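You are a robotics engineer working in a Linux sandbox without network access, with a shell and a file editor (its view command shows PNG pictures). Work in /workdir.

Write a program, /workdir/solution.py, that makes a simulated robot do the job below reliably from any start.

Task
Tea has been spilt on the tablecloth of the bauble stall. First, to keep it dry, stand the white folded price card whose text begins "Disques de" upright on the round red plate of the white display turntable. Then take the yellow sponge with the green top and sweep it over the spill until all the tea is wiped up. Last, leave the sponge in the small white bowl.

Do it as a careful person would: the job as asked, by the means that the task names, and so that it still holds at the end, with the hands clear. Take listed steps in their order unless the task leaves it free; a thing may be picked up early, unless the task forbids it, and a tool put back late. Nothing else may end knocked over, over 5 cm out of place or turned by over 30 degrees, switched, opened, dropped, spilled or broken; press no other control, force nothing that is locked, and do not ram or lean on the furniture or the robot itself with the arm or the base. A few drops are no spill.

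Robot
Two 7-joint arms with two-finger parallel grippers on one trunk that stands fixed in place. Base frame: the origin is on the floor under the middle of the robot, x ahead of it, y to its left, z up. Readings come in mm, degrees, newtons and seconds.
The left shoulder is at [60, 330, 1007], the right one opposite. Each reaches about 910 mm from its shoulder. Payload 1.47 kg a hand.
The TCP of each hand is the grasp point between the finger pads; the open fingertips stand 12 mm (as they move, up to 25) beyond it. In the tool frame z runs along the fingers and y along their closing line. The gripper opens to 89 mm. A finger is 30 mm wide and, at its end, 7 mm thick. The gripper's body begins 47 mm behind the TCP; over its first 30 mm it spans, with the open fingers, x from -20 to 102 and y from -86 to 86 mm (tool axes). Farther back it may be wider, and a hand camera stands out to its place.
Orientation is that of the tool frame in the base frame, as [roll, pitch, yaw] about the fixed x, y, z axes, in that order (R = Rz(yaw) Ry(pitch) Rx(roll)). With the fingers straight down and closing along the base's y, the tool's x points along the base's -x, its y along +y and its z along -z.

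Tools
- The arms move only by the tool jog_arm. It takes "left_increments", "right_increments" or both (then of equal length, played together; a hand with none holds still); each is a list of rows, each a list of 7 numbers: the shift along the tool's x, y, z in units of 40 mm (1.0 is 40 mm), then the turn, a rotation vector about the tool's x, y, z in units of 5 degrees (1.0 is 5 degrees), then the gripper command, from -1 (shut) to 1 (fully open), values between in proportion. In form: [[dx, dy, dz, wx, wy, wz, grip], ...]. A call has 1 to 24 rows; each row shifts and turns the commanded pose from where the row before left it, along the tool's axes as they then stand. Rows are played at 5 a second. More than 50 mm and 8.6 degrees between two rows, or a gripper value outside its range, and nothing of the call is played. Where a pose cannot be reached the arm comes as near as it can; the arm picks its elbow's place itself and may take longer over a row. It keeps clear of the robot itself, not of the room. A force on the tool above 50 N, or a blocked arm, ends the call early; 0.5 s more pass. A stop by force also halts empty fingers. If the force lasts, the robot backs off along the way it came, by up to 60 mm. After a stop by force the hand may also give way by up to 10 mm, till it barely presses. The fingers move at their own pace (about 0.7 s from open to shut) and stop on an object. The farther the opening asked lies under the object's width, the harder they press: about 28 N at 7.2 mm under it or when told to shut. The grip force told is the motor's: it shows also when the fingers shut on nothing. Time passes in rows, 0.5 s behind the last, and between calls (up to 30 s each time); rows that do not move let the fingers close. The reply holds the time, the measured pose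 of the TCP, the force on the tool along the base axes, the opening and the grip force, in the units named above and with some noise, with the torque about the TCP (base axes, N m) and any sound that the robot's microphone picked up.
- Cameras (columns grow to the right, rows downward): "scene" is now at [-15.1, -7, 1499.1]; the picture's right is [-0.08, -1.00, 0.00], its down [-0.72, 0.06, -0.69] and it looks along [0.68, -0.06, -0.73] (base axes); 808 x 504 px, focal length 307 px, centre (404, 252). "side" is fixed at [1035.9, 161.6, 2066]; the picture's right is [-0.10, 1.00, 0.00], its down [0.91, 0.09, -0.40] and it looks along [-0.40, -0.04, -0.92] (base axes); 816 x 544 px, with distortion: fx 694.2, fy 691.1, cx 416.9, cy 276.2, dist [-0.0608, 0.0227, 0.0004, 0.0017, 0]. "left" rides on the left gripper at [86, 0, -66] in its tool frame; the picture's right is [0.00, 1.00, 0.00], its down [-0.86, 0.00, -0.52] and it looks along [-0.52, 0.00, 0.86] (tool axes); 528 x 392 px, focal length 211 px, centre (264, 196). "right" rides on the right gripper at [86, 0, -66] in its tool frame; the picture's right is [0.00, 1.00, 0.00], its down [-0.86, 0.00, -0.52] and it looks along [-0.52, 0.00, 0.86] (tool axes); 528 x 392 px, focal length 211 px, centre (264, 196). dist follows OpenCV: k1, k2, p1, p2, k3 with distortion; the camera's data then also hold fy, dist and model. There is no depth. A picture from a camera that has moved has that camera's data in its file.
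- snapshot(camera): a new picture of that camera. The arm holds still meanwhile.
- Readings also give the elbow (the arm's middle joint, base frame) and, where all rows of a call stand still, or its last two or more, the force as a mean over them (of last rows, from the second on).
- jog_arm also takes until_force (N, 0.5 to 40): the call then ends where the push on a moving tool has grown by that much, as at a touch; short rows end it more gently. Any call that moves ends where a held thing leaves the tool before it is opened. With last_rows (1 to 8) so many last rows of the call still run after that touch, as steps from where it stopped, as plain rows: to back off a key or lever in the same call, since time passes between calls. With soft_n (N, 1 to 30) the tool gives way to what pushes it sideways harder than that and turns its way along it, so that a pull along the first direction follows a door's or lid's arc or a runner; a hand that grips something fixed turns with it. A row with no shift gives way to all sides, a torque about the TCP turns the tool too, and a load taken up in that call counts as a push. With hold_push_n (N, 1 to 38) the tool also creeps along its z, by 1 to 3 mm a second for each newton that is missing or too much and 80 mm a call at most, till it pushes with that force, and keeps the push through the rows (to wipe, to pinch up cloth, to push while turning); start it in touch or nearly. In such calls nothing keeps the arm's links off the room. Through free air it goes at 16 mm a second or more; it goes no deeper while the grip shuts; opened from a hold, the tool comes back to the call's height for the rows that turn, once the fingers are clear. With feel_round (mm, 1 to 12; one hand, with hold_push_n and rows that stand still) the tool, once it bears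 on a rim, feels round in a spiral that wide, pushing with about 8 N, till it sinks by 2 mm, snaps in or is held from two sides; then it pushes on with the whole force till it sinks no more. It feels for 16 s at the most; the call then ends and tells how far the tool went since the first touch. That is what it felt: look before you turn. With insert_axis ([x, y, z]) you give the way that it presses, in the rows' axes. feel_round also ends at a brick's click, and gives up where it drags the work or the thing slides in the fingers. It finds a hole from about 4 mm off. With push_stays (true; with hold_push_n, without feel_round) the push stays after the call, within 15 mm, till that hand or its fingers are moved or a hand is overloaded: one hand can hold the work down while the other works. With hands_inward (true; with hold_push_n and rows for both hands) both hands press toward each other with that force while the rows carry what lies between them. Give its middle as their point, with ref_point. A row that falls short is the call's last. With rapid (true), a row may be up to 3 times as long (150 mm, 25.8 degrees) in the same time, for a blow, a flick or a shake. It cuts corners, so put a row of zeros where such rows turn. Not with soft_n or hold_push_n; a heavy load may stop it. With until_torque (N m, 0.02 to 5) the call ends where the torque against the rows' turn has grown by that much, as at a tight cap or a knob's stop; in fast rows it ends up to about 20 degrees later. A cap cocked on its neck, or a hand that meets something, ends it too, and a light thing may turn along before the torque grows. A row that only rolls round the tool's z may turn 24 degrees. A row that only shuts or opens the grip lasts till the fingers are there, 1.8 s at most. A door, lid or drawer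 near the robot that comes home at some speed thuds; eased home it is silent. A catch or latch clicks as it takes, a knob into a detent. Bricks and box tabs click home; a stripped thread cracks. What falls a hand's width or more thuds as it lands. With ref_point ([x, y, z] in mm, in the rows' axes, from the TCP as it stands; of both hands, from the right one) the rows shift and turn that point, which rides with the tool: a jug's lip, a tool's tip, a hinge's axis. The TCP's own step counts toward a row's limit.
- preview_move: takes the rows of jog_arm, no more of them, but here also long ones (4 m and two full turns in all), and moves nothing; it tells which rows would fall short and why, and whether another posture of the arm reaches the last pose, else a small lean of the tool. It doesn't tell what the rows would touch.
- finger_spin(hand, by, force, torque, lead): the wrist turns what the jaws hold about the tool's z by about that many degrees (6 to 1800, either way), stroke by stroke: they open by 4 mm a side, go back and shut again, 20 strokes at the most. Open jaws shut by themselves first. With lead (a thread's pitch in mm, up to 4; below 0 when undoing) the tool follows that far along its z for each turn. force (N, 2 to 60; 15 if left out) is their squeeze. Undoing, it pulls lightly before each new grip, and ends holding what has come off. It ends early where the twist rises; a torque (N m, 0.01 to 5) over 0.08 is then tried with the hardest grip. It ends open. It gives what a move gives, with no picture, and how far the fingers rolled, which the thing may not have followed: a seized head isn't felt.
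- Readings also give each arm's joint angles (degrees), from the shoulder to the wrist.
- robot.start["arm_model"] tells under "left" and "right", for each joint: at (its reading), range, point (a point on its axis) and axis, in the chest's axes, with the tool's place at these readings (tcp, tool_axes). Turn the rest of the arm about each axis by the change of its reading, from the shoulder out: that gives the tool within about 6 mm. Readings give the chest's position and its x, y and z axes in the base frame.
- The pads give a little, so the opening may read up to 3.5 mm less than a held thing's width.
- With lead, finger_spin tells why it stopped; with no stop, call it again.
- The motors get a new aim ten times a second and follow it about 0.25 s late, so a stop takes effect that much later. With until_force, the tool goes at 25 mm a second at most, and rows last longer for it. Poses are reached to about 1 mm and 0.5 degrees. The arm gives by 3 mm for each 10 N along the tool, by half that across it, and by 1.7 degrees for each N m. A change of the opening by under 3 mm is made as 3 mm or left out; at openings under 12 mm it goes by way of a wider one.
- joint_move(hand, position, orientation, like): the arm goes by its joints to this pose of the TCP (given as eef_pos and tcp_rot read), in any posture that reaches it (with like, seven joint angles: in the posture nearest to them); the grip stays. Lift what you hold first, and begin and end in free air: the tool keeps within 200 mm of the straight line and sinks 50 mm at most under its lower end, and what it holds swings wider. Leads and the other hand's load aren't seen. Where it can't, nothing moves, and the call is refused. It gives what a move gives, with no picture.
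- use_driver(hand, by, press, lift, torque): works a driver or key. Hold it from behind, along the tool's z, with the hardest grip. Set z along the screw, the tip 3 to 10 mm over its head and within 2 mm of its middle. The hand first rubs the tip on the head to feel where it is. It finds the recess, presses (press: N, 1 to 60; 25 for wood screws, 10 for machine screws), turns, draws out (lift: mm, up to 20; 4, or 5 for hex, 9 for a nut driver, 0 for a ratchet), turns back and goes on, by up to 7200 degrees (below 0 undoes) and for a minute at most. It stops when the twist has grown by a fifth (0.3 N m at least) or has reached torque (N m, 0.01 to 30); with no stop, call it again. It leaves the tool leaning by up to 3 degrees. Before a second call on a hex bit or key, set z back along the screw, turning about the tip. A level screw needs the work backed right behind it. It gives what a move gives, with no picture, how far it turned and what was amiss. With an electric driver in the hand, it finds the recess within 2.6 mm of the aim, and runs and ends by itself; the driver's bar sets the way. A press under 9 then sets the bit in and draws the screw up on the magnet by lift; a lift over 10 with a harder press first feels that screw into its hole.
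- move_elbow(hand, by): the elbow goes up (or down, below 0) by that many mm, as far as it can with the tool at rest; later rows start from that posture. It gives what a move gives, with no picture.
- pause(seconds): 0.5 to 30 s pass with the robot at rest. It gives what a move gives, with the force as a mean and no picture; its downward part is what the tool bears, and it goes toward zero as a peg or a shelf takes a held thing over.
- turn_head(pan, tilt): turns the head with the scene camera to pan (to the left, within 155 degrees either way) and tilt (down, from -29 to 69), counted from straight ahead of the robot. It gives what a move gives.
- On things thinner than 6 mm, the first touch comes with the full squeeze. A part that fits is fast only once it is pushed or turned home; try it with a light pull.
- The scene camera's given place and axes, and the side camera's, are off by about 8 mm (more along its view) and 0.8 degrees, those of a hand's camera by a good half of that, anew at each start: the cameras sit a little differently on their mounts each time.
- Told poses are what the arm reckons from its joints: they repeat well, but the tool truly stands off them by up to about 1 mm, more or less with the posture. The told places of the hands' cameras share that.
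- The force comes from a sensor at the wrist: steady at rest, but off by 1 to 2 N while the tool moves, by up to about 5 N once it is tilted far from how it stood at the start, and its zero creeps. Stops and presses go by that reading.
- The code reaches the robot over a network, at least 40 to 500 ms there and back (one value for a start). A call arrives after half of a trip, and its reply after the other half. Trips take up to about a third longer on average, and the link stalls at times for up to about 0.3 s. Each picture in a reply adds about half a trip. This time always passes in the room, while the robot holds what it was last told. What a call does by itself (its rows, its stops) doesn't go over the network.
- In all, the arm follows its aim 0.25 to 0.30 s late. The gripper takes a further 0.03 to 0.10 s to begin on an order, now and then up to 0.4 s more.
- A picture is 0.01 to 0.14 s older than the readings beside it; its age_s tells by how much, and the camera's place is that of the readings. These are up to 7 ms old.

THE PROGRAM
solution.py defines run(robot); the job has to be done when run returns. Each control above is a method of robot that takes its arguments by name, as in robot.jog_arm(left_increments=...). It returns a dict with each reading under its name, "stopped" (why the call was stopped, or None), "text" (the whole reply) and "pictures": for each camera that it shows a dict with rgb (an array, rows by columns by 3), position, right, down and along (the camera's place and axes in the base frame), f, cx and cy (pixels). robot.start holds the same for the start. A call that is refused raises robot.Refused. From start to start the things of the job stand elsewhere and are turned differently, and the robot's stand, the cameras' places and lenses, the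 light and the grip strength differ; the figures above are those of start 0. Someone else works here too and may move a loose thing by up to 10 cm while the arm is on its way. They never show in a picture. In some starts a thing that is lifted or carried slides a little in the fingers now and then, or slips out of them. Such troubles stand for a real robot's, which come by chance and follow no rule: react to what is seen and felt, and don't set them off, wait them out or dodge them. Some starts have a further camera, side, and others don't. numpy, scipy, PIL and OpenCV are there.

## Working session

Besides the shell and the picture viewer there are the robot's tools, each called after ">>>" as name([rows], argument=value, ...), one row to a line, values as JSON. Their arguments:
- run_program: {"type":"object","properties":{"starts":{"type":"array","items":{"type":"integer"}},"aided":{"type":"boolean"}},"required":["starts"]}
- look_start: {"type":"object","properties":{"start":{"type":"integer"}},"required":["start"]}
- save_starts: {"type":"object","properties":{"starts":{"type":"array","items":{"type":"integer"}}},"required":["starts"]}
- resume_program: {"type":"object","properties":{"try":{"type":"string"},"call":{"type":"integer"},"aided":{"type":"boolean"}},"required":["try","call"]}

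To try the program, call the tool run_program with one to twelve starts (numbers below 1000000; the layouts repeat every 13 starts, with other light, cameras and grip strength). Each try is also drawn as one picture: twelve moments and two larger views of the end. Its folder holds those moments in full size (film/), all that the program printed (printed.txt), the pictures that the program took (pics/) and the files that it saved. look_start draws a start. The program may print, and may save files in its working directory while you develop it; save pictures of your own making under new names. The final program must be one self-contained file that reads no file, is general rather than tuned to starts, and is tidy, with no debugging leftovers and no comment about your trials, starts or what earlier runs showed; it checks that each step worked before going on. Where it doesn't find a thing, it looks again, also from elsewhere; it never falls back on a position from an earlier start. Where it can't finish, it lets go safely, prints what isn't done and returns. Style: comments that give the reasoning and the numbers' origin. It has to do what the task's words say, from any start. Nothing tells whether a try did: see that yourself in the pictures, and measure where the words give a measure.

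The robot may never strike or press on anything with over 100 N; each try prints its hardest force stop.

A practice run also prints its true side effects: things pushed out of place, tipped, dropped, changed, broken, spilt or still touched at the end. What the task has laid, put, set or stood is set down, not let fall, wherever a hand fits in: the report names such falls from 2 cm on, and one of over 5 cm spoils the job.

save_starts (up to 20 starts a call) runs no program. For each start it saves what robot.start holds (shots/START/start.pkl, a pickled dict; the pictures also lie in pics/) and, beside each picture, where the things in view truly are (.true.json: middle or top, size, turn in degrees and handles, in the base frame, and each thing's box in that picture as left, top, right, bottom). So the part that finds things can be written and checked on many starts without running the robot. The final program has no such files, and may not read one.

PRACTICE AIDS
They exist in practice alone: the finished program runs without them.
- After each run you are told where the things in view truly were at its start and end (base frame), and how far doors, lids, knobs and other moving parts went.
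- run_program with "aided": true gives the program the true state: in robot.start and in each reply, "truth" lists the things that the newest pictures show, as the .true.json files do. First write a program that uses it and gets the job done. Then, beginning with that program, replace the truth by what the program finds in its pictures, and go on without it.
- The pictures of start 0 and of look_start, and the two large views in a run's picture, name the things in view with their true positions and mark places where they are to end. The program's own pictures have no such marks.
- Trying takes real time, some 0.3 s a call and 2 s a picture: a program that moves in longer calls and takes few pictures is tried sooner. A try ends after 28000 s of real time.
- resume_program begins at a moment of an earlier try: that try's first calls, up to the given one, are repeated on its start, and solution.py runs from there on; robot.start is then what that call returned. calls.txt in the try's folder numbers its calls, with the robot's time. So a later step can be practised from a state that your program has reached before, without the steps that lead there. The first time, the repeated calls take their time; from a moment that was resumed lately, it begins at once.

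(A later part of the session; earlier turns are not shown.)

```bash
cd /workdir && cat src/d_job.py | head -420
```

```text
# ----------------------------------------------------------------------------------------- job

# How a thing is taken: its size, the height of the fingertips over its foot, how far ahead of its
# middle they are, and the openings for coming down around it and for holding it.
# The fingertips meet the card's leaves 35 mm under the fold, where they are 24 mm apart; 8 mm less
# presses with some 6 N, half of what would crease it.  The sponge is held across its width,
# squashed by 14 mm, and near one end: the fingers have no room to open inside the bowl, and this
# keeps them above its rim when the other end is in.
Grasp = namedtuple("Grasp", "size tips ahead open shut")
GRASP = {"card": Grasp(CARD, 39.0, 0.0, 62.0, 16.0), "sponge": Grasp(SPONGE, 10.0, 25.0, 78.0, 46.0)}
LEANS = np.arange(0.0, 46.0, 5.0)
LEANS_MOST = 62.0   # beyond this the wrist would come down on the table
HEADINGS = np.arange(-180.0, 180.0, 10.0)
BOWL_TILT, BOWL_FLOOR = 38.0, 8.0


def holding(name, foot, heading, level, tilt=0.0):
    """The hand's pose when the thing's middle is over that point and its lowest edge is as high.

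    The thing is level at the hand's lean `level`, and is now tilted by `tilt` beyond that.  The
    fingers are 30 mm wide, so a leaning one reaches lower with its corner, and farther ahead.
    """
    grasp, lean, tipped = GRASP[name], np.radians(level), np.radians(tilt)
    rise = grasp.tips + fingertip(0) * np.cos(lean) + 15 * abs(np.sin(lean))
    ahead = grasp.ahead * (1 - level / 90)
    up = rise * np.cos(tipped) + ahead * np.sin(tipped) + grasp.size[0] / 2 * abs(np.sin(tipped))
    ahead = ahead * np.cos(tipped) - (rise - grasp.size[2] / 2) * np.sin(tipped)
    offset = np.multiply.outer(up, UP) + np.asarray(ahead)[..., None] * toward(heading)
    return pose_at(foot + offset, heading, level + tilt)


def foot_of(name, pose, level):
    """The reverse of holding."""
    from_origin = holding(name, np.zeros(3), pose[..., 3], level, pose[..., 4] - level)
    return (pose - from_origin)[..., :3]


def raised(pose, by):
    return pose + np.array([0, 0, by, 0, 0])


def moved(before, now):
    return apart(before.place, now.place) > 12 or abs(wrap(before.yaw - now.yaw, 180)) > 10


class Job:
    def __init__(self, robot):
        self.robot = robot
        self.hands = {side: Hand(robot, side) for side in ("right", "left")}
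        self.stall = None
        self.tea = None
        self.passes = 0   # of the sponge over the tea

    # Looking

    def use(self, side):
        """That hand, with the other one out of its way."""
        for other in self.hands.values():
            if other.side != side:
                other.park()
        if self.hands[side].wound_up() and not self.hands[side].holds():
            self.hands[side].park()
        return self.hands[side]

    def survey(self, attempt):
        """Pictures of the whole front of the stall; each attempt has other viewpoints."""
        height, forward = ((340, 0), (400, 70), (300, -30))[attempt % 3]
        spots = (("left", 130), ("left", 430), ("right", -60), ("right", -340))
        return [self.use(side).look_down(np.array([590.0 + forward, y, TABLE]), height)
                for side, y in spots]

    def places_for(self, name, near=None, within=np.inf):
        places = self.stall.places(near, within)
        # The white sides of the bowl and of the turntable mustn't pass for the card.
        for other, found in self.stall.things.items():
            on_table = places[:, 2] == TABLE
            if other == "plate" and name != other:
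                places = places[~on_table | (apart(places, found.place) > PLATE_RADIUS + 20)]
            if other == "bowl" and name == "card":
                places = places[apart(places, found.place) > BOWL_RADIUS + 10]
        if name in ("plate", "bowl"):
            places[:, 2] = TABLE
        return places

    def spot(self, name, views, near=None, within=np.inf):
        """Enter the thing in the map if the pictures show it."""
        found = fit(views, SHAPES[name], self.places_for(name, near, within))
        if name == "sponge" and "bowl" in self.stall.things:
            places = self.places_for("bowl", self.stall.things["bowl"].place, 60)
            filled = fit(views, SHAPES["filled bowl"], places)
            if filled.score > max(found.score, SHAPES["filled bowl"].least):
                self.stall.note("bowl", filled)
                found = filled._replace(place=filled.place + BOWL_FLOOR * UP)
        if found.score < SHAPES[name].least:
            return None
        self.stall.note(name, found)
        return found

    def read_card(self, guess):
        """Look at both leaves of what may be the card; enter it in the map if the words are right."""
        for _ in range(2):   # a second time if it wasn't quite where the hand looked
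            middle = guess.place + CARD[2] / 2 * UP
            eyes = guess.place + 110 * toward(guess.yaw + np.array([90.0, -90.0])) + 220 * UP
            side = min(self.hands, key=lambda side: sum(viewing(side, middle, eye)[0] for eye in eyes))
            views = [self.use(side).look_at(middle, eye) for eye in eyes]
            found = fit(views, SHAPES["card"], self.places_for("card", guess.place, 130))
            if found.score < 0.6:
                return False
            # Other writing correlates by a third at most, the right words by twice that.
            if max(wording(view, found) for view in views) > 0.48:
                self.stall.note("card", found)
                return True
            if apart(found.place, guess.place) < 15 and abs(wrap(found.yaw - guess.yaw, 180)) < 20:
                break
            guess = found
        return False

    def search(self, name, views):
        """Spot a thing anywhere on the stall.  Other cards, labels and shadows fit the card's
        outline too, so its words are read."""
        if name != "card":
            return bool(self.spot(name, views))
        places = self.places_for(name)
        for _ in range(3):
            guess = fit(views, SHAPES[name], places)
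            if guess.score < 0.5:
                break
            if self.read_card(guess):
                return True
            places = places[apart(places, guess.place) > 60]
        return False

    def take_stock(self):
        for side in self.hands:
            self.use(side).calibrate()
        missing = ["plate", "sponge", "bowl", "card"]
        for attempt in range(3):
            views = self.survey(attempt)
            if self.stall is None:
                self.stall = Stall(views)
            missing = [name for name in missing if not self.search(name, views)]
            if self.tea is None:
                tea = max((tea_in(view) for view in views), key=len)
                if len(tea):
                    self.tea = tea
                    self.stall.note_spill(tea)
            if not missing and self.tea is not None:
                return
        raise Impossible(f"not found: {', '.join(missing) or 'the spill'}")

    def around(self, near):
        """Pictures of a place: from two sides and then, if they are asked for, from four."""
        point, views = np.append(near[:2], TABLE + 30), []
        for eyes in ([(-45, -85), (-45, 85)], [(65, 0), (-110, 0)]):
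            for x, y in eyes:
                hand = self.use("left" if near[1] > 0 else "right")
                views.append(hand.look_at(point, point + (x, y, 240)))
            yield views

    def find(self, near, *names):
        """Look for things where they should be, and then everywhere."""
        for views in self.around(near):
            names = [name for name in names if not self.spot(name, views, near, 180)]
            if not names:
                return
        for name in names:
            if name == "card" and self.right_card(views, near, 220):
                continue
            for attempt in range(3):
                surveyed = self.survey(attempt)
                if self.search(name, surveyed):
                    break
                if name == "card" and self.right_card(surveyed, near, np.inf):
                    break
            else:
                raise Impossible(f"the {name} isn't to be seen anywhere")

    # Planning

    def effort(self, name, side, pose):
        """The cost of a pose that holds the thing, or is about to, and of the way up from it."""
        dip = clash(self.stall, self.stall.heights(name), pose, GRASP[name].open)
        return np.maximum(strain(side, pose), strain(side, raised(pose, 50))) + dip / 10

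    def easiest(self, name, side, poses):
        poses = poses.reshape(-1, 5)
        costs = self.effort(name, side, poses)
        return costs.min(), poses[costs.argmin()]

    def free_spots(self, name, near):
        """The 250 best spots for standing the thing on bare cloth, and their costs."""
        room = self.stall.room(name)[::2, ::2]
        spots, room = self.stall.points[::2, ::2][room > 0], room[room > 0]
        costs = (np.maximum(65 - room, 0) / 20) ** 2 + apart(spots, near) / 300
        best = np.argsort(costs)[:250]
        return spots[best], costs[best]

    def plan(self, name, cost_of_rest, holder):
        """Choose the hand and the grip: (side, pose of the grasp, pose of a stop or None).

        The hand must lean the same way at the grasp as at the goal, and neither arm reaches
        the whole stall.  So it may be best, or the only way, to stand the thing on bare cloth
        first, turned to suit the hand that takes it on from there.
        """
        _, place, yaw = self.stall.things[name]
        ends = np.array([0.0, 180.0])
        rest = {side: np.array([cost_of_rest(side, lean) for lean in LEANS]) for side in self.hands}
        grasps = holding(name, place, wrap(yaw + ends)[:, None], LEANS)
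        taking = {side: self.effort(name, side, grasps) + flipping(side, grasps) for side in self.hands}
        if holder:   # then the first grip is the one that it has
            for side, costs in taking.items():
                costs[:] = np.where((LEANS == holder.level) & (side == holder.side), 0, np.inf)
        plans = []
        for side in self.hands:
            total = taking[side] + rest[side]
            plans.append((total.min(), side, grasps.reshape(-1, 5)[total.argmin()], None))

        spots, crowding = self.free_spots(name, place)
        stops = holding(name, spots[:, None, None], HEADINGS[:, None], LEANS)
        setting = {side: np.concatenate([self.effort(name, side, some)   # in blocks, to spare memory
                                         for some in np.array_split(stops, 10)]) for side in self.hands}
        onward = np.min([(setting[side] + rest[side]).min(2) for side in self.hands], 0)
        onward = np.minimum(onward, np.roll(onward, len(HEADINGS) // 2, 1))
        for side in self.hands:
            # The 2 stands for the chances of a mishap that one more grasp brings.
            total = 2 + taking[side].min(0) + setting[side] + (onward.T + crowding).T[..., None]
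            best = np.unravel_index(total.argmin(), total.shape)
            grasp = grasps[taking[side][:, best[2]].argmin(), best[2]]
            plans.append((total.min(), side, grasp, stops[best]))
        cost, *plan = min(plans, key=lambda p: p[0])
        if not np.isfinite(cost):
            raise Impossible(f"no hand can bring the {name} where it has to go")
        return plan

    # Handling

    def holder(self):
        return next((hand for hand in self.hands.values() if hand.holds()), None)

    def grasp(self, name, side, pose):
        """Close that hand on the thing and return it, or None if the plan has to be made anew."""
        hand, before = self.use(side), self.stall.things[name]
        hand.opening = GRASP[name].open
        hand.travel(raised(pose, 55))
        # Someone may have moved it meanwhile.  From straight above, the white card shows only
        # faintly, so any doubt is settled by a proper look.
        found = fit([hand.look()], SHAPES[name], self.places_for(name, before.place, 40))
        if found.score < 0.55 or moved(before, found):
            self.find(before.place, name)
            found = self.stall.things[name]
            if moved(before, found):
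                return None
            self.use(side).travel(raised(pose, 55))
        self.stall.note(name, found)
        if name == "card" and self.stall.spill[self.stall.footprint(name)].any():
            print("The card has come to stand in the tea, so its foot is wet.")
        hand.level, heading = pose[4], pose[3] + wrap(found.yaw - pose[3], 180)
        self.close_on(hand, name, holding(name, found.place, heading, hand.level))
        return hand

    def close_on(self, hand, name, pose):
        hand.go([raised(pose, 45)])
        if hand.follow([pose], step=6, until_force=4):
            # A finger has landed on something.  If that is low, like the blanket's hem, a grip
            # from just above it still holds; the fingertips come forward by 6 mm as they close.
            if hand.pose()[2] > pose[2] + 10:
                raise Mishap(f"a finger landed on something beside the {name}")
            hand.shift(7 * UP)
        hand.grip(GRASP[name].shut, steps=5 if name == "card" else 0)
        if not hand.holds():
            raise Mishap(f"the fingers closed beside the {name}")

    def take(self, name, cost_of_rest):
        """Get the thing into a grip that suits the rest of the step; returns the hand."""
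        for _ in range(6):
            holder = self.holder()
            side, pose, stop = self.plan(name, cost_of_rest, holder)
            hand = holder or self.grasp(name, side, pose)
            if hand and stop is None:
                return hand
            if hand:
                self.carry(hand, name, stop)
                self.set_down(hand, name, stop)
        raise Mishap(f"the {name} could not be taken")

    def lengthwise(self, hand, feet, tilts, last):
        """Headings that keep the card's fold along its way, as far as the arm allows, and end
        with the last one if that is given.  A card that slips out while it goes sideways is
        thrown over by its speed and by the finger behind it; one that goes lengthwise stands."""
        run = np.gradient(feet, axis=0)[:, :2]
        across = run @ toward(HEADINGS + 90)[:, :2].T
        poses = holding("card", feet[:, None] + 45 * UP, HEADINGS, hand.level, tilts[:, None])
        costs = np.minimum(self.effort("card", hand.side, poses), 100) + (across / 3) ** 2
        # The cheapest sequence of headings, found point by point; 10 degrees of turning cost 1.
        turning = abs(HEADINGS[:, None] - HEADINGS) / 10
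        total, before = abs(HEADINGS - hand.pose()[3]) / 10, []
        for cost in costs:
            before.append((total + turning).argmin(1))
            total = (total + turning).min(1) + cost
        chosen = [(total if last is None else total + abs(HEADINGS - wrap(last)) / 10).argmin()]
        for choice in before[:0:-1]:
            chosen.insert(0, choice[chosen[0]])
        headings = HEADINGS[chosen]
        headings[:4] = hand.pose()[3]
        if last is not None:
            headings[-4:] = wrap(last)
        return ndimage.uniform_filter1d(headings, 7, mode="nearest")

    def carry(self, hand, name, goal, any_heading=False):
        """Bring what the hand holds to a goal's place and attitude, just clear of what is there."""
        start = hand.pose()
        here, there = (foot_of(name, pose, hand.level) for pose in (start, goal))

        def attitudes(feet):   # heading and tilt, changing evenly on the way
            gone = apart(feet, here) / (apart(feet, here) + apart(feet, there) + 1e-6)
            return (start[3] + gone * (wrap(goal[3]) - start[3]),
                    start[4] + gone * (goal[4] - start[4]) - hand.level)

        headings, tilts = attitudes(self.stall.points)
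        anywhere = holding(name, self.stall.points + 50 * UP, headings, hand.level, tilts)
        feet = self.stall.way(name, here, there, np.minimum(strain(hand.side, anywhere), 200))
        headings, tilts = attitudes(feet)
        headings[-1], tilts[-1] = goal[3], goal[4] - hand.level
        if name == "card":
            headings = self.lengthwise(hand, feet, tilts, None if any_heading else goal[3])
        # Up and down on ramps of 45 degrees; the hand, too, has to clear things.
        heights = self.stall.clearance(name, feet, headings)
        heights[0] = max(heights[0], here[2])
        feet[:, 2] = (heights - apart(feet[:, None], feet)).max(1)
        poses = holding(name, feet, headings, hand.level, tilts)
        for _ in range(3):
            poses[:, 2] += clash(self.stall, self.stall.heights(name), poses, hand.opening)
        hand.go(poses[:1], step=15)
        hand.go(poses, step=30, sideways=7 if name == "card" else 25)
        if not hand.holds():
            raise Mishap(f"the {name} slipped out of the fingers")

    def peek(self, hand, point, ahead):
        """A picture of a spot by the hand that holds the sponge.  The sponge hides the lower half
        of it, so the hand stops short of the spot and leans until its camera looks down."""
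        feet = point - ahead * toward(HEADINGS)
        feet[:, 2] = self.stall.clearance("sponge", feet, HEADINGS)
        poses = holding("sponge", feet, HEADINGS, hand.level, max(38 - hand.level, 0))
        costs = (self.effort("sponge", hand.side, poses)
                 + self.stall.at(self.stall.harm("sponge"), feet) / 5)
        if not np.isfinite(costs.min()):
            raise Mishap("the hand can't look there with the sponge in it")
        self.carry(hand, "sponge", poses[costs.argmin()])
        return hand.look()

    def touch_down(self, hand, pose, force):
        """Lower the hand until what it holds bears on something, at about that pose's height."""
        if hand.pose()[2] > pose[2] + 18:
            hand.go([raised(pose, 15)], step=15)
        stopped = hand.follow([raised(pose, -12)], step=2, until_force=force)
        if not stopped or not hand.holds():
            raise Mishap("nothing bore on the hand where it was lowered")

    def set_down(self, hand, name, pose):
        self.touch_down(hand, pose, 2)
        hand.grip(GRASP[name].open)
        hand.shift(55 * UP, step=20)
        self.stall.note(name, Found(1.0, foot_of(name, pose, hand.level), pose[3]))

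    def put_aside(self, hand, name):
        """Stand what the hand holds on bare cloth near by."""
        spots, crowding = self.free_spots(name, hand.pose())
        # A card that is let go up to 30 degrees off level drops on to its feet.
        tilt = np.clip(hand.level, 0, LEANS_MOST) - hand.level
        poses = holding(name, spots[:, None], HEADINGS, hand.level, tilt)
        costs = self.effort(name, hand.side, poses) + crowding[:, None]
        pose = poses.reshape(-1, 5)[costs.argmin()]
        self.carry(hand, name, pose)
        self.set_down(hand, name, pose)

    def right_card(self, views, near, within):
        """Tell whether the pictures show the card.  If it lies or leans, it is put on its feet,
        and has to be looked for anew."""
        stall = self.stall
        score, middle, turn = fit_tumbled(views, stall.places(near, within, every=2), stall.floor)
        if score > 0.6 and (apart(middle, near) > 60 or within > 300):   # then look from close by
            *_, views = self.around(middle)
            score, middle, turn = fit_tumbled(views, stall.places(middle, 60, every=2), stall.floor)
        if score < 0.75:   # the bowl or the turntable's corner may pass for a card with up to 0.7
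            return False
        foot = np.append(middle[:2], stall.floor(middle))
        if turn[2, 2] > np.cos(np.radians(7)) and abs(middle[2] - foot[2] - CARD[2] / 2) < 7:
            stall.note("card", Found(score, foot, np.degrees(np.arctan2(turn[1, 0], turn[0, 0]))))
            return True
        if abs(turn[2, 1]) > 0.55:   # over by a third of a right angle, it can't right itself
            self.roll_upright(middle, turn)
        elif turn[2, 2] > -0.3:
            self.lift_upright(middle, turn)
        else:
            raise Impossible("the card is stuck upside down")
        raise Mishap("the card had tumbled")

    def choose(self, options):
        """The hand and the pose of the cheapest of some (cost, side, pose)."""
        cost, side, pose = min(options, key=lambda option: option[0])
        if not np.isfinite(cost):
            raise Impossible("the card has tumbled out of reach")
        return self.use(side), pose

    def roll_upright(self, middle, turn):
        """A card that lies on one leaf can't be gripped, but it can be rolled back on to its feet:
        the fingertips press on the raised foot and draw it over the other one."""
        feet = [middle + turn @ (0, y, -CARD[2] / 2) for y in (-CARD[1] / 2, CARD[1] / 2)]
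        pivot, edge = sorted(feet, key=lambda foot: foot[2])
        across = np.degrees(np.arctan2(turn[0, 0], -turn[1, 0]))
        outward = toward(across) * np.sign((pivot - middle) @ toward(across))
        start = np.arctan2((edge - pivot) @ outward, (edge - pivot)[2])
        # The tips overlap the leaf by 12 of their 30 mm; from 17 mm on they would hold it down.
        angles = np.append(start, np.linspace(max(start, 0.45), 1.25, 6))[:, None]
        arc = (pivot + (CARD[1] * np.sin(angles) + 3) * outward
               + (CARD[1] * np.cos(angles) + fingertip(30)) * UP)
        hand, arc = self.choose([(strain(side, poses).max(), side, poses) for side in self.hands
                                 for poses in pose_at(arc, wrap(across + np.array([[0], [180]])), 0.0)])
```

```bash
cd /workdir && sed -n 420,663p src/d_job.py
```

```text
                                 for poses in pose_at(arc, wrap(across + np.array([[0], [180]])), 0.0)])
        hand.opening = 30.0
        hand.travel(raised(arc[0], 30))
        if start < 0.3:   # until the edge is past the top, only friction draws it along
            hand.follow([raised(arc[0], 3)], step=5, until_force=3)
            hand.play([hand.row()] * 16, hold_push_n=3)
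            if hand.pose()[2] < arc[0, 2] - 10:
                raise Mishap("the fingers missed the card's edge")
            draw = CARD[1] * (0.3 - np.sin(start)) * tool_axes(arc[0]) @ outward
            hand.play([hand.row(draw / 24)] * 24, hold_push_n=3)
        hand.follow(arc[1:], step=2, until_force=3)
        hand.shift(60 * UP, step=15)

    def lift_upright(self, middle, turn):
        """Take a card that leans on something, or stands on its end, and stand it on bare cloth.

        The grip is toward the fold's higher end: by 12 mm or, beside the bowl or the turntable,
        by 40 mm, which keeps the fingertips above them.
        """
        along, options = np.degrees(np.arctan2(-turn[0, 1], turn[1, 1])), []
        for heading, off in product((along, wrap(along + 180)), (12, 40)):
            slope = np.arctan2(turn[:, 2] @ toward(heading), turn[2, 2])
            foot = (middle + off * turn[2, 0] * turn[:, 0]
                    - (CARD[2] * np.cos(slope) + CARD[0] * abs(np.sin(slope))) / 2 * UP)
            for level, side in product(np.degrees(slope) + np.arange(-15, 65, 5), self.hands):
                pose = holding("card", foot, heading, level, -np.degrees(slope))
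                cost = self.effort("card", side, pose) + ((level - 20) / 50) ** 2 + off / 60
                options.append((cost if -25 < level < 92 else np.inf, side, (pose, level, off)))
        hand, (pose, level, off) = self.choose(options)
        hand.opening, hand.level = GRASP["card"].open, level
        hand.travel(raised(pose, 70))
        self.close_on(hand, "card", pose)
        hand.shift(15 * UP, step=5)
        if off > 12:   # it hangs lower than a card held at its middle, so it is turned up first
            above = raised(pose, 70)
            hand.go([above, np.append(above[:4], min(level, LEANS_MOST))], step=15)
        self.put_aside(hand, "card")

    def free_hands(self, name):
        """Leave both hands empty, open and clear.  Returns where the lower one last was."""
        readings = self.robot.pause(seconds=0.5)
        for hand in self.hands.values():
            hand.readings = readings
        hand = min(self.hands.values(), key=lambda hand: hand.pose()[2])
        if hand.holds():
            try:
                self.put_aside(hand, name)
            except Mishap:
                if hand.holds():   # then it is set down right here, on whatever is there
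                    hand.shift((TABLE + 25 - hand.pose()[2]) * UP, step=4, until_force=2)
        last = hand.pose()[:3]
        hand.grip(GRASP[name].open)
        hand.shift(max(CLEAR - last[2], 0) * UP, step=20)
        return last

    def persist(self, name, step):
        """Repeat a step until it tells that it worked."""
        lost = False
        for _ in range(25):
            try:
                if lost:
                    self.find(self.free_hands(name), name)
                lost = False
                if step():
                    return
            except Mishap as mishap:
                print("Looking again:", str(mishap).split(";")[0])
                lost = True
        raise Impossible(f"too many mishaps with the {name}")

    def still_there(self, name, view, least):
        """Check in a picture, taken with a full hand, that a goal hasn't been moved."""
        before = self.stall.things[name].place
        found = fit([view], SHAPES[name], self.places_for(name, before, 130))
        if found.score < least:
            self.put_aside(self.holder(), "card" if name == "plate" else "sponge")
            self.find(before, name)
            return False
        self.stall.note(name, found)
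        return apart(found.place, before) < 15

    # The steps

    def over_plate(self, side, lean):
        top = self.stall.things["plate"].place + PLATE_HEIGHT * UP
        return self.easiest("card", side, holding("card", top, HEADINGS, lean))

    def card_is_on_plate(self):
        """Upright, as the fitted shape is, and with its whole foot on the plate."""
        card, plate = (self.stall.things[name].place for name in ("card", "plate"))
        return card[2] > TABLE and apart(card, plate) < PLATE_RADIUS - np.hypot(*CARD[:2]) / 2 - 7

    def stand_card(self):
        if not self.card_is_on_plate():
            hand = self.take("card", lambda side, lean: self.over_plate(side, lean)[0])
            goal = self.over_plate(hand.side, hand.level)[1]
            self.carry(hand, "card", goal, any_heading=True)
            goal[3] = hand.pose()[3]
            if not self.still_there("plate", hand.look(), 0.4):   # the hand hides a third of it
                return False
            self.set_down(hand, "card", goal)
            self.find(goal[:3], "plate", "card")
        return self.card_is_on_plate()

    def strokes(self, side, lean):
        """The best set of strokes over the tea: (cost, a pair of poses for each stroke).

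        The sponge goes sideways, so that the fingers push it rather than drag it.  Each stroke
        runs on past the tea as far as the bowl, the wares and the table's edge allow.
        """
        heights = self.stall.heights("sponge")
        taken = heights > 15
        half = np.array([SPONGE[0] / 2, SPONGE[1] / 2, 0])
        outline = half * [(u, v, 0) for u in (-1, -0.5, 0, 0.5, 1) for v in (-1, 0, 1)]
        best = np.inf, []
        for heading in HEADINGS[::2]:
            turn = turn_z(heading)
            tea = self.tea @ turn
            low, high = tea.min(0), tea.max(0)
            # The sponge's ends overhang the tea by 12 mm, and the lanes overlap by half.
            spare = max((high - low)[0] / 2 + 12 - half[0], 0)
            lanes = (low + high)[0] / 2 + np.linspace(-spare, spare, int(np.ceil(spare / 22)) + 1)
            along = np.arange(low[1] - 15, high[1] + 20, 5)
            cost, strokes, left = 0.0, [], np.ones(len(tea))
            for lane in lanes:
                feet = np.array([(lane, y, TABLE) for y in along]) @ turn.T
                poses = holding("sponge", feet, heading, lean)
                strains = strain(side, poses)
                free = (np.isfinite(strains) & (self.stall.at(self.stall.inland, feet) > 20)
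                        & (clash(self.stall, heights, poses, 48) < 8)
                        & (self.stall.at(taken, feet[:, None] + outline @ turn.T).max(1) < 0.5))
                runs = ndimage.label(free)[0]
                if free.sum() < 3:
                    continue
                run = np.flatnonzero(runs == np.bincount(runs[free]).argmax())
                strokes.append(poses[run[[0, -1]]])
                cost = max(cost, strains[run].max() + 1 - len(run) / len(along))
                # Tea is taken for sure from 8 mm inside the swept area, and half at its edge.
                inside = np.min([half[0] - abs(tea[:, 0] - lane),
                                 half[1] + tea[:, 1] - along[run[0]],
                                 half[1] - tea[:, 1] + along[run[-1]]], 0)
                left = np.clip(0.5 - inside / 16, 0, left)
            if strokes and left.mean() < 0.75:
                best = min(best, (cost + 20 * left.mean(), np.array(strokes)), key=lambda b: b[0])
        return best

    def in_bowl(self, side, level):
        """The best pose for the sponge in the bowl: (cost, pose).

        The sponge is longer than the bowl is wide, so it goes in with its free end down.  It then
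        lies on the rim with that end against the far wall, its lowest edge 8 mm over the cloth
        and its middle 12 mm from the bowl's toward the raised end.
        """
        feet = self.stall.things["bowl"].place + BOWL_FLOOR * UP + 12 * toward(HEADINGS)
        poses = holding("sponge", feet, HEADINGS, level, BOWL_TILT)
        costs = np.maximum(strain(side, poses), self.effort("sponge", side, raised(poses, 10)))
        # Leaning farther, the gripper's body would come down on the rim.
        return costs.min() if level + BOWL_TILT < 70 else np.inf, poses[costs.argmin()]

    def sweep(self, hand, strokes):
        """Go along each stroke from both ends to 15 mm past its middle.  The sponge pushes a little
        tea ahead, which so stays in reach and gets neither under the blanket nor off the table."""
        room = np.minimum(self.stall.distance(self.stall.heights("sponge") > 0), self.stall.inland)
        roomier = self.stall.at(room, foot_of("sponge", strokes, hand.level)).sum(0).argmax()
        self.carry(hand, "sponge", strokes[0, roomier])
        height = np.inf
        for stroke, end in product(strokes, (roomier, 1 - roomier)):
            start, far = stroke[end], stroke[1 - end]
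            hand.go([raised(start, 14)], step=15)
            self.touch_down(hand, start, 3)
            height = min(height, hand.pose()[2] - 1.5)   # the lowest touch is the one on the cloth
            stop = start + min(0.5 + 15 / apart(start, far), 1) * (far - start)
            hand.follow([raised(stop, height - stop[2])], step=5, until_force=6)
            hand.shift(12 * UP, step=12)
            if not hand.holds():
                raise Mishap("the sponge slipped out of the fingers")

    def cloth_is_dry(self):
        return len(self.tea) == 0

    def wipe(self):
        """One pass over the tea.  Tells whether wiping is over: the cloth is dry, or what is left
        is out of reach or has withstood six passes."""
        plans = {key: self.strokes(*key) for key in product(self.hands, LEANS)}
        if self.passes == 6 or not any(len(strokes) for _, strokes in plans.values()):
            return True
        hand = self.take("sponge", lambda *key: plans[key][0] + min(self.in_bowl(*key)[0], 4))
        self.sweep(hand, plans[hand.side, hand.level][1])
        view = self.peek(hand, self.stall.points[self.stall.spill].mean(0), 150)
        self.tea = drops_in(view, self.stall)
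        self.passes += 1
        if self.passes == 1:   # specks are too small to see, so all is gone over again, 10 mm wider
            wider = self.stall.distance(self.stall.spill) <= 10
            self.tea = np.vstack([self.tea, self.stall.points[wider]])
        return self.cloth_is_dry()

    def sponge_is_in_bowl(self):
        return self.stall.things["sponge"].place[2] == TABLE + BOWL_FLOOR

    def leave_sponge(self):
        self.stall.spill[:] = False
        if not self.sponge_is_in_bowl():
            hand = self.take("sponge", lambda side, lean: self.in_bowl(side, lean)[0])
            view = self.peek(hand, self.stall.things["bowl"].place, 125)
            if not self.still_there("bowl", view, SHAPES["bowl"].least):
                return False
            goal = self.in_bowl(hand.side, hand.level)[1]
            # In on a slant, so that the low end passes well inside the rim.
            slant = np.append(UP + 0.4 * toward(goal[3]), (0, 0))
            self.carry(hand, "sponge", goal + 55 * slant)
            hand.go([goal + 30 * slant], step=10)
            stopped = hand.follow([goal - 12 * slant], step=2, until_force=3)
            if not (stopped and hand.holds() and hand.pose()[2] < goal[2] + 15):
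                raise Mishap("the sponge didn't come to rest deep in the bowl")
            hand.grip(70)
            hand.grip(89)
            hand.shift(-50 * tool_axes(goal)[2], step=15)
            self.find(goal[:3], "sponge")
        return self.sponge_is_in_bowl()

    def check_card(self):
        self.find(self.stall.things["plate"].place, "plate", "card")
        return self.stand_card()


def run(robot):
    job = Job(robot)
    steps = [("stand the card on the turntable", "card", job.stand_card),
             ("wipe up the tea", "sponge", job.wipe),
             ("leave the sponge in the bowl", "sponge", job.leave_sponge),
             ("see that the card still stands", "card", job.check_card)]
    try:
        job.take_stock()
        while steps:
            job.persist(*steps[0][1:])
            steps.pop(0)
        print("Done." if job.cloth_is_dry() else "Not done: some tea is left.  The rest is done.")
    except (Impossible, Mishap, robot.Refused) as trouble:
        print(f"Stopped: {trouble}.  Not done: {'; '.join(step[0] for step in steps)}.")
        with suppress(Mishap, robot.Refused):
            job.free_hands(steps[0][1])
    for hand in job.hands.values():
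        with suppress(Mishap, robot.Refused):
            hand.park()
```

```bash
cd /workdir && cat src/b_map.py && cat t33.py t34.py teafin.py && cat src/z_debug.py
```

```text
def wet_and_dry(view):
    """Points of the table 2 mm apart, and which of them look like tea and like bare cloth."""
    points = lattice((400, -600), (900, 600), 2)
    wet, cloth = (view.at(mask, points) > 0.5 for mask in (view.tea, view.cloth))
    return points, ndimage.binary_opening(wet, np.ones((2, 2))), cloth


def tea_in(view):
    """The points of the largest puddle."""
    points, wet, cloth = wet_and_dry(view)
    labels, _ = ndimage.label(ndimage.binary_fill_holes(ndimage.binary_closing(wet, disc(2))))
    sizes = np.bincount(labels.ravel())
    for label in 1 + np.argsort(-sizes[1:])[:6]:
        # Wood and jute have the colour of tea too, but don't lie in the midst of white cloth.
        away = ndimage.distance_transform_edt(labels != label)
        if sizes[label] > 100 and cloth[(away > 3) & (away < 8)].mean() > 0.4:
            return points[labels == label]
    return np.zeros((0, 3))


def drops_in(view, stall):
    """The points that are still wet, where the puddle was or where the sponge may have pushed it.

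    A drop is pale: 0.15 more yellow than the cloth, which varies by 0.03.  The blanket is 0.08 more
    yellow, or more if the cloth is overexposed, so a drop that isn't ringed by cloth must stand out
    from the blanket as well.
    """
    points, wet, cloth = wet_and_dry(view)
    away = stall.distance(stall.spill)
    near, blanket = (stall.at(cells, points) > 0.5 for cells in (
        (away < 45) & (stall.inland > 5), (away < 70) & (stall.distance(~stall.wares) > 10)))
    if not (near & cloth).any():
        raise Mishap("the picture doesn't show the wiped cloth")
    ringed = ndimage.binary_fill_holes(ndimage.binary_closing(cloth | wet, disc(3)))
    yellow = view.at(view.yellow, points)
    yellow -= np.median(yellow[near & cloth])
    fleece = np.percentile(np.append(yellow[blanket], 0), 99)
    least = np.where(ndimage.binary_erosion(ringed, disc(1)), 0.06, max(fleece + 0.04, 0.11))
    drops = near & (yellow > least)
    return points[ndimage.binary_opening(drops, np.ones((2, 2)))]


class Stall:
    """A map of the table from above: bare cloth, the spill, the job's things, other wares."""

    LOW, HIGH, CELL = (350.0, -600.0), (900.0, 750.0), 5.0

    def __init__(self, views):
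        self.points = lattice(self.LOW, self.HIGH, self.CELL)
        self.things = {}
        self.spill = np.zeros(self.points.shape[:2], bool)
        # What stands on a spot hides it from every view, so one clear view shows it bare.
        cloth = np.any([view.at(view.cloth, self.points) > 0.5 for view in views], 0)
        cloth = ndimage.binary_opening(ndimage.binary_closing(cloth, disc(1)), disc(3))
        columns = cloth.any(0)
        if columns.sum() < 50:
            raise Impossible("no tablecloth is in view")
        # The table's front edge: a line through where the cloth begins, whatever hides parts of it.
        x, y = self.points[..., 0], self.points[..., 1]
        slope, front = siegelslopes(x[cloth.argmax(0)[columns], 0], y[0, columns])
        self.inland = (x - front - slope * y + self.CELL).astype(np.float32)
        self.wares = ~cloth & (self.inland > 15)

    def at(self, grid, points):
        return sample(grid, (points[..., 1::-1] - self.LOW[::-1]) / self.CELL)

    def distance(self, cells):
        return ndimage.distance_transform_edt(~cells) * self.CELL

    def footprint(self, name, margin=0.0):
        _, place, yaw = self.things[name]
        if name in ("bowl", "plate"):
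            radius = BOWL_RADIUS + 3 if name == "bowl" else TURNTABLE_RADIUS
            return apart(self.points, place) < radius + margin
        size = np.array(CARD if name == "card" else SPONGE)
        return (abs((self.points - place) @ turn_z(yaw))[..., :2] < size[:2] / 2 + margin).all(2)

    def note(self, name, found):
        """Enter a thing.  At its first place, what wasn't cloth is it and its shadow."""
        first = name not in self.things
        self.things[name] = found
        if first:
            self.wares &= ~self.footprint(name, 25)

    def note_spill(self, tea):
        cells = np.rint((tea[:, :2] - self.LOW) / self.CELL).astype(int)
        self.spill[cells[:, 0], cells[:, 1]] = True
        self.wares &= self.distance(self.spill) > 10

    def heights(self, without):
        """How far things stand above the cloth, leaving out the one in hand.

        The pictures have no depth, so other wares are taken to rise with the distance from bare
        cloth: steeply to the 3 to 4 cm of the blanket, and on to the 10 cm of the largest baubles.
        """
        inward = self.distance(~self.wares)
        heights = np.minimum(3 * inward, np.minimum(25 + inward, 105))
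        tall = {"card": CARD[2], "sponge": SPONGE[2], "bowl": BOWL_HEIGHT, "plate": PLATE_HEIGHT}
        for name, found in self.things.items():
            if name != without:
                top = found.place[2] - TABLE + tall[name]
                heights = np.maximum(heights, top * self.footprint(name))
        return heights.astype(np.float32)

    def floor(self, points):
        """How low a card can get at those points.  It is too large to reach the bowl's bottom."""
        plate, bowl = (apart(points, self.things[name].place) for name in ("plate", "bowl"))
        hollow = BOWL_HEIGHT * (1 + 2 * (bowl / BOWL_RADIUS) ** 2) / 3
        return TABLE + np.maximum(PLATE_HEIGHT * (plate < PLATE_RADIUS - 3),
                                  hollow * (bowl < BOWL_RADIUS))

    def places(self, near=None, within=np.inf, every=1):
        """Where a thing may stand: on the table or, if that is known, on the plate."""
        places = self.points[::every, ::every][self.inland[::every, ::every] > 12]
        if near is not None:
            places = places[apart(places, near) < within]
        if "plate" in self.things:
            places[apart(places, self.things["plate"].place) < PLATE_RADIUS, 2] += PLATE_HEIGHT
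        return places

    def room(self, without):
        """The distance from each spot to the nearest that isn't bare, dry cloth."""
        return np.minimum(self.distance((self.heights(without) > 0) | self.spill), self.inland)

    def harm(self, name):
        """How bad it is if the thing slips out over each spot.  On bare cloth it lands as it was
        held; in the tea it gets wet; on other things it topples; off the table's edge it is lost."""
        heights = self.heights(name)
        harm = (1 + 3 * self.spill + np.where(heights > 0, 10 + heights / 3, 0)
                + 100 * np.exp(-np.maximum(self.inland, 0) / 8))
        covered = disc(50 / self.CELL)   # about half the diagonal of the card or the sponge
        return cv2.filter2D(harm.astype(np.float32), -1, covered / covered.sum())

    def clearance(self, name, feet, headings):
        """How high the thing's foot is carried: 15 mm over what lies under it or within 10 mm of
        it, since it may have slid several millimetres in the fingers.  The card is also kept 40 mm
        over the cloth: if it slips out, its fold then drops below the moving fingertips."""
        size, least = (CARD, 40) if name == "card" else (SPONGE, 0)
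        grid = (np.array(size[:2]) / 2 + 10) * np.mgrid[-1:1:9j, -1:1:7j].reshape(2, -1).T
        under = feet[:, None] + grid @ np.stack([toward(headings), toward(headings + 90)], 1)
        return TABLE + np.maximum(15 + self.at(self.heights(name), under).max(1), least)

    def way(self, name, start, end, toll):
        """Points for the foot of a carried thing: the way of least harm and toll."""
        harm = (self.harm(name) + toll).ravel()
        index = np.arange(toll.size).reshape(toll.shape)
        links = []
        for step in ((0, 1), (1, 0), (1, 1), (1, -1), (1, 2), (1, -2), (2, 1), (2, -1)):
            a = index[2:-2, 2:-2].ravel()
            b = a + step[0] * index.shape[1] + step[1]
            links.append((np.hypot(*step) * (harm[a] + harm[b]), a, b))
        costs, a, b = map(np.concatenate, zip(*links))
        graph = sparse.csr_matrix((costs, (a, b)), (index.size,) * 2)
        first, cell = (apart(self.points, p).argmin() for p in (start, end))
        before = dijkstra(graph, directed=False, indices=first, return_predecessors=True)[1]
        cells = [cell]
        while before[cells[-1]] >= 0:
            cells.append(before[cells[-1]])
        way = np.vstack([start, self.points.reshape(-1, 3)[cells[-2:0:-1]], end])
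        way[1:-1] = ndimage.uniform_filter1d(way, 5, axis=0, mode="nearest")[1:-1]
        return np.vstack([[start] * 6, way, [end] * 6])   # time for turning on the spot
import sys,glob,json,cv2,numpy as np,core as S
from mont import mont
def load(p):
    j=json.load(open(p[:-4]+'.json')); j['rgb']=cv2.imread(p)[...,::-1].copy(); return j
d='runs/043_start203'
ps=[p for p in sorted(glob.glob(d+'/pics/*.png'))][4:]
class R: start={}
job=S.Job(R); V=[]
for p in ps[:14]:
    h=job.hands['left' if 'left' in p else 'right']; v=S.View(load(p),h.mounting.error,89,False); h.mounting.learn(v); V.append(v)
V=V[10:]; st=job.stall=S.Stall(V); tea=max((S.tea_in(v) for v in V),key=len); st.note_spill(tea); c=tea.mean(0)
ims=[]
for n in ('153','185'):
    j=load(f'{d}/pics/{n}_right.png'); v=S.View(j,job.hands['right'].mounting.error,47,True)
    dr=S.drops_in(v,st); print(n,len(dr),dr[:,:2].mean(0),dr[:,:2].min(0),dr[:,:2].max(0),'spill',c,'cloth rgb',v.at(j['rgb'].astype(np.float32),tea).mean(0))
    P=S.lattice(c[:2]-110,c[:2]+110,0.5)[::-1,::-1]
    im=np.uint8(v.at(j['rgb'].astype(np.float32),P))[...,::-1].copy()
    y=v.at(v.yellow,P); ims.append(im.copy())
    for q in dr: cv2.circle(im,(int((c[1]+110-q[1])*2),int((c[0]+110-q[0])*2)),1,(255,0,0),-1)
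    ims+=[im,cv2.applyColorMap(np.uint8(np.clip(y*500+60,0,255)),cv2.COLORMAP_JET)]
mont(ims,'view/m1.png',3,1.0,['']*6)
import sys,re,glob,json,pickle,cv2,numpy as np,core as S,core_old as O
def stall(V):
    st=S.Stall(V); tea=max((S.tea_in(v) for v in V),key=len); st.note_spill(tea); return st
def fle(v,st):
    points,wet,cloth=S.wet_and_dry(v); away=st.distance(st.spill)
    near,bl=(st.at(c,points)>0.5 for c in((away<45)&(st.inland>5),(away<70)&(st.distance(~st.wares)>10)))
    y=v.at(v.yellow,points); y-=np.median(y[near&cloth]); return np.percentile(y[bl],[75,99]).round(2)
for d in sorted(glob.glob('runs/*')):
    if d[5:8]<'030': continue
    try: L=pickle.load(open(d+'/log.pkl','rb')); T=open(d+'/moves.txt').read()
    except Exception: continue
    ms=list(re.finditer(r'pic (\d+) .*\n.*\n>> tea left (\d+)',T))
    if not ms or len(L)<15: continue
    st=stall([S.View(e['pic'],e['mount'],89,False) for e in L[10:14]])
    o=[]
    for i in sorted({int(m[1]) for m in ms}):
        v=S.View(L[i]['pic'],L[i]['mount'],47,True); o.append(f"{len(O.drops_in(v,st))}>{len(S.drops_in(v,st))}")
    print(d[5:8]+'_'+d[14:],*o,*fle(v,st),end=' | ',flush=True)
"""teafin.py runs... : before/after top-down pictures of the spill, from a try's pics/ alone"""
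import sys,glob,json,cv2,numpy as np,core as S
from mont import mont
def load(p):
    j=json.load(open(p[:-4]+'.json')); j['rgb']=cv2.imread(p)[...,::-1].copy(); return j
ims=[];lab=[]
for d in [d for a in sys.argv[1:] for d in sorted(glob.glob(f'runs/{a}*'))]:
    if 'Done' not in open(d+'/printed.txt').read(): print(d,'not done'); continue
    ps=[p for p in sorted(glob.glob(d+'/pics/*.png')) if p.endswith(('left.png','right.png')) and not p.split('/')[-1].startswith('000')]
    def V(p,full):
        j=load(p); return S.View(j,np.zeros(6),47 if full else 89,full),j
    first=[V(p,False) for p in ps[10:14]]
    teas=[S.tea_in(v) for v,_ in first]; k=int(np.argmax([len(t) for t in teas])); c=teas[k].mean(0)
    P=S.lattice(c[:2]-110,c[:2]+110,1)[::-1,::-1]
    top=lambda v,j: np.uint8(v.at(j['rgb'].astype(np.float32),P))[...,::-1].copy()
    last=[V(p,True) for p in ps[-9:]]
    near=S.lattice(c[:2]-70,c[:2]+70,5)
    sc=[v.at(v.clear,near).mean()+v.at(v.cloth,teas[k]).mean()*0.5-np.linalg.norm(v.eye-c)/2000+0.03*i for i,(v,_) in enumerate(last)]
    ims+=[top(*first[k]),top(*last[int(np.argmax(sc))])]; lab+=[d[9:]+' before','after']
mont(ims,'view/m1.png',6,1.1,lab)


# ======================= development only =======================
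import pickle as _pk, traceback as _tb, time as _time
_LOG=open('moves.txt','w'); _PICS=[]; _MOUNT={}; _TR={}
_N={'card':'christmas disc price card','sponge':'sponge','bowl':'weighing bowl','plate':'turntable'}
def _log(*a): print(*a,file=_LOG,flush=True)
def _short():
    o=[]
    for k,n in _N.items():
        if n in _TR and k!='lying card':
            t=_TR[n]; o.append(f"{k[0]}{[int(v) for v in t.get('centre',t.get('top'))]}"+(f"y{t.get('yaw')}t{t.get('tilt')}" if k=='card' else ''))
    return ' '.join(o).replace(', ',',')
class _Spy:
    def __init__(s,r): s._r=r; s.start=r.start; s.Refused=r.Refused; s.n=0
    def __getattr__(s,name):
        def call(**kw):
            r=getattr(s._r,name)(**kw); s.n+=1
            for t in r.get('truth') or []: _TR[t['name']]=t
            if name=='snapshot':
                _PICS.append(dict(n=s.n,hand=kw['camera'],pic=r['pictures'][kw['camera']],truth=dict(_TR),fits=[])); _log(s.n,'snap',kw['camera'],'pic',len(_PICS)-1,_short())
            elif name=='jog_arm':
                h='left' if 'left_increments' in kw else 'right'
                o={k:v for k,v in kw.items() if 'incr' not in k}
                _log(s.n,f"t{r['t']}",h[0],len(kw[h+'_increments']),o or '',*[str(r[h+'_'+k]).replace(' ','') for k in('eef_pos','tcp_rot','force','opening','grasp_force')],'q',str([int(v) for v in r[h+'_joint angles']]).replace(' ',''),(r['stopped'] or '')[:70],_short() if r[h+'_grasp_force']>1 or r['stopped'] else '')
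            elif name=='joint_move': _log(s.n,f"t{r['t']}",name,kw['hand'],r[kw['hand']+'_joint angles'],r['stopped'])
            else: _log(s.n,name,kw)
            return r
        return call
_fit=fit
def fit(views,shape,places):
    t0=_time.process_time(); f=_fit(views,shape,places); k=[k for k,v in SHAPES.items() if v is shape]; k=k[0] if k else 'other'; e=''
    if _N.get(k) in _TR and f.place is not None:
        t=_TR[_N[k]]; e=f"err {np.round(f.place[:2]-t.get('centre',t.get('top'))[:2],1)}"+(f" {wrap(f.yaw-t['yaw'],180):.1f}" if k=='card' else '')
    _log('   fit',k,len(views),f"{f.score:.2f}",f.place,f"{f.yaw:.1f}",e,f"{_time.process_time()-t0:.1f}s")
    if _PICS: _PICS[-1]['fits'].append((k,len(views),tuple(f)))
    return f
_look=Hand.look
def _lk(s):
    v=_look(s); _PICS[-1]['mount']=s.mounting.error.copy(); _log('   mounting',s.side,len(s.mounting.seen),len(s.mounting.pairs),s.mounting.error.round(2),'rss',_mem()); return v
Hand.look=_lk
_ft=fit_tumbled
def fit_tumbled(v,p,f):
    t0=_time.process_time(); r=_ft(v,p,f); _log('   tumbled',round(r[0],2),r[1],r[2][2].round(2),_short()[:32],round(_time.process_time()-t0),'s'); return r
_wording=wording
def wording(v,c):
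    w=_wording(v,c); _log('   words',round(float(w),2)); return w
_plan=Job.plan
def _p(s,name,c,h):
    r=_plan(s,name,c,h); _log('   plan',name,r[0],np.round(r[1]),None if r[2] is None else np.round(r[2])); return r
Job.plan=_p
_dry=Job.cloth_is_dry
def _d(s):
    _log('>> tea left',len(s.tea)); return _dry(s)
Job.cloth_is_dry=_d
_run=run
_print=print
def print(*a,**k):
    _print(*a,**k)
    if 'file' not in k: _log('>>',*a)
def run(robot):
    try: _run(_Spy(robot))
    except Exception: _print(_tb.format_exc()[-900:])
    _pk.dump(_PICS,open('log.pkl','wb'))
```

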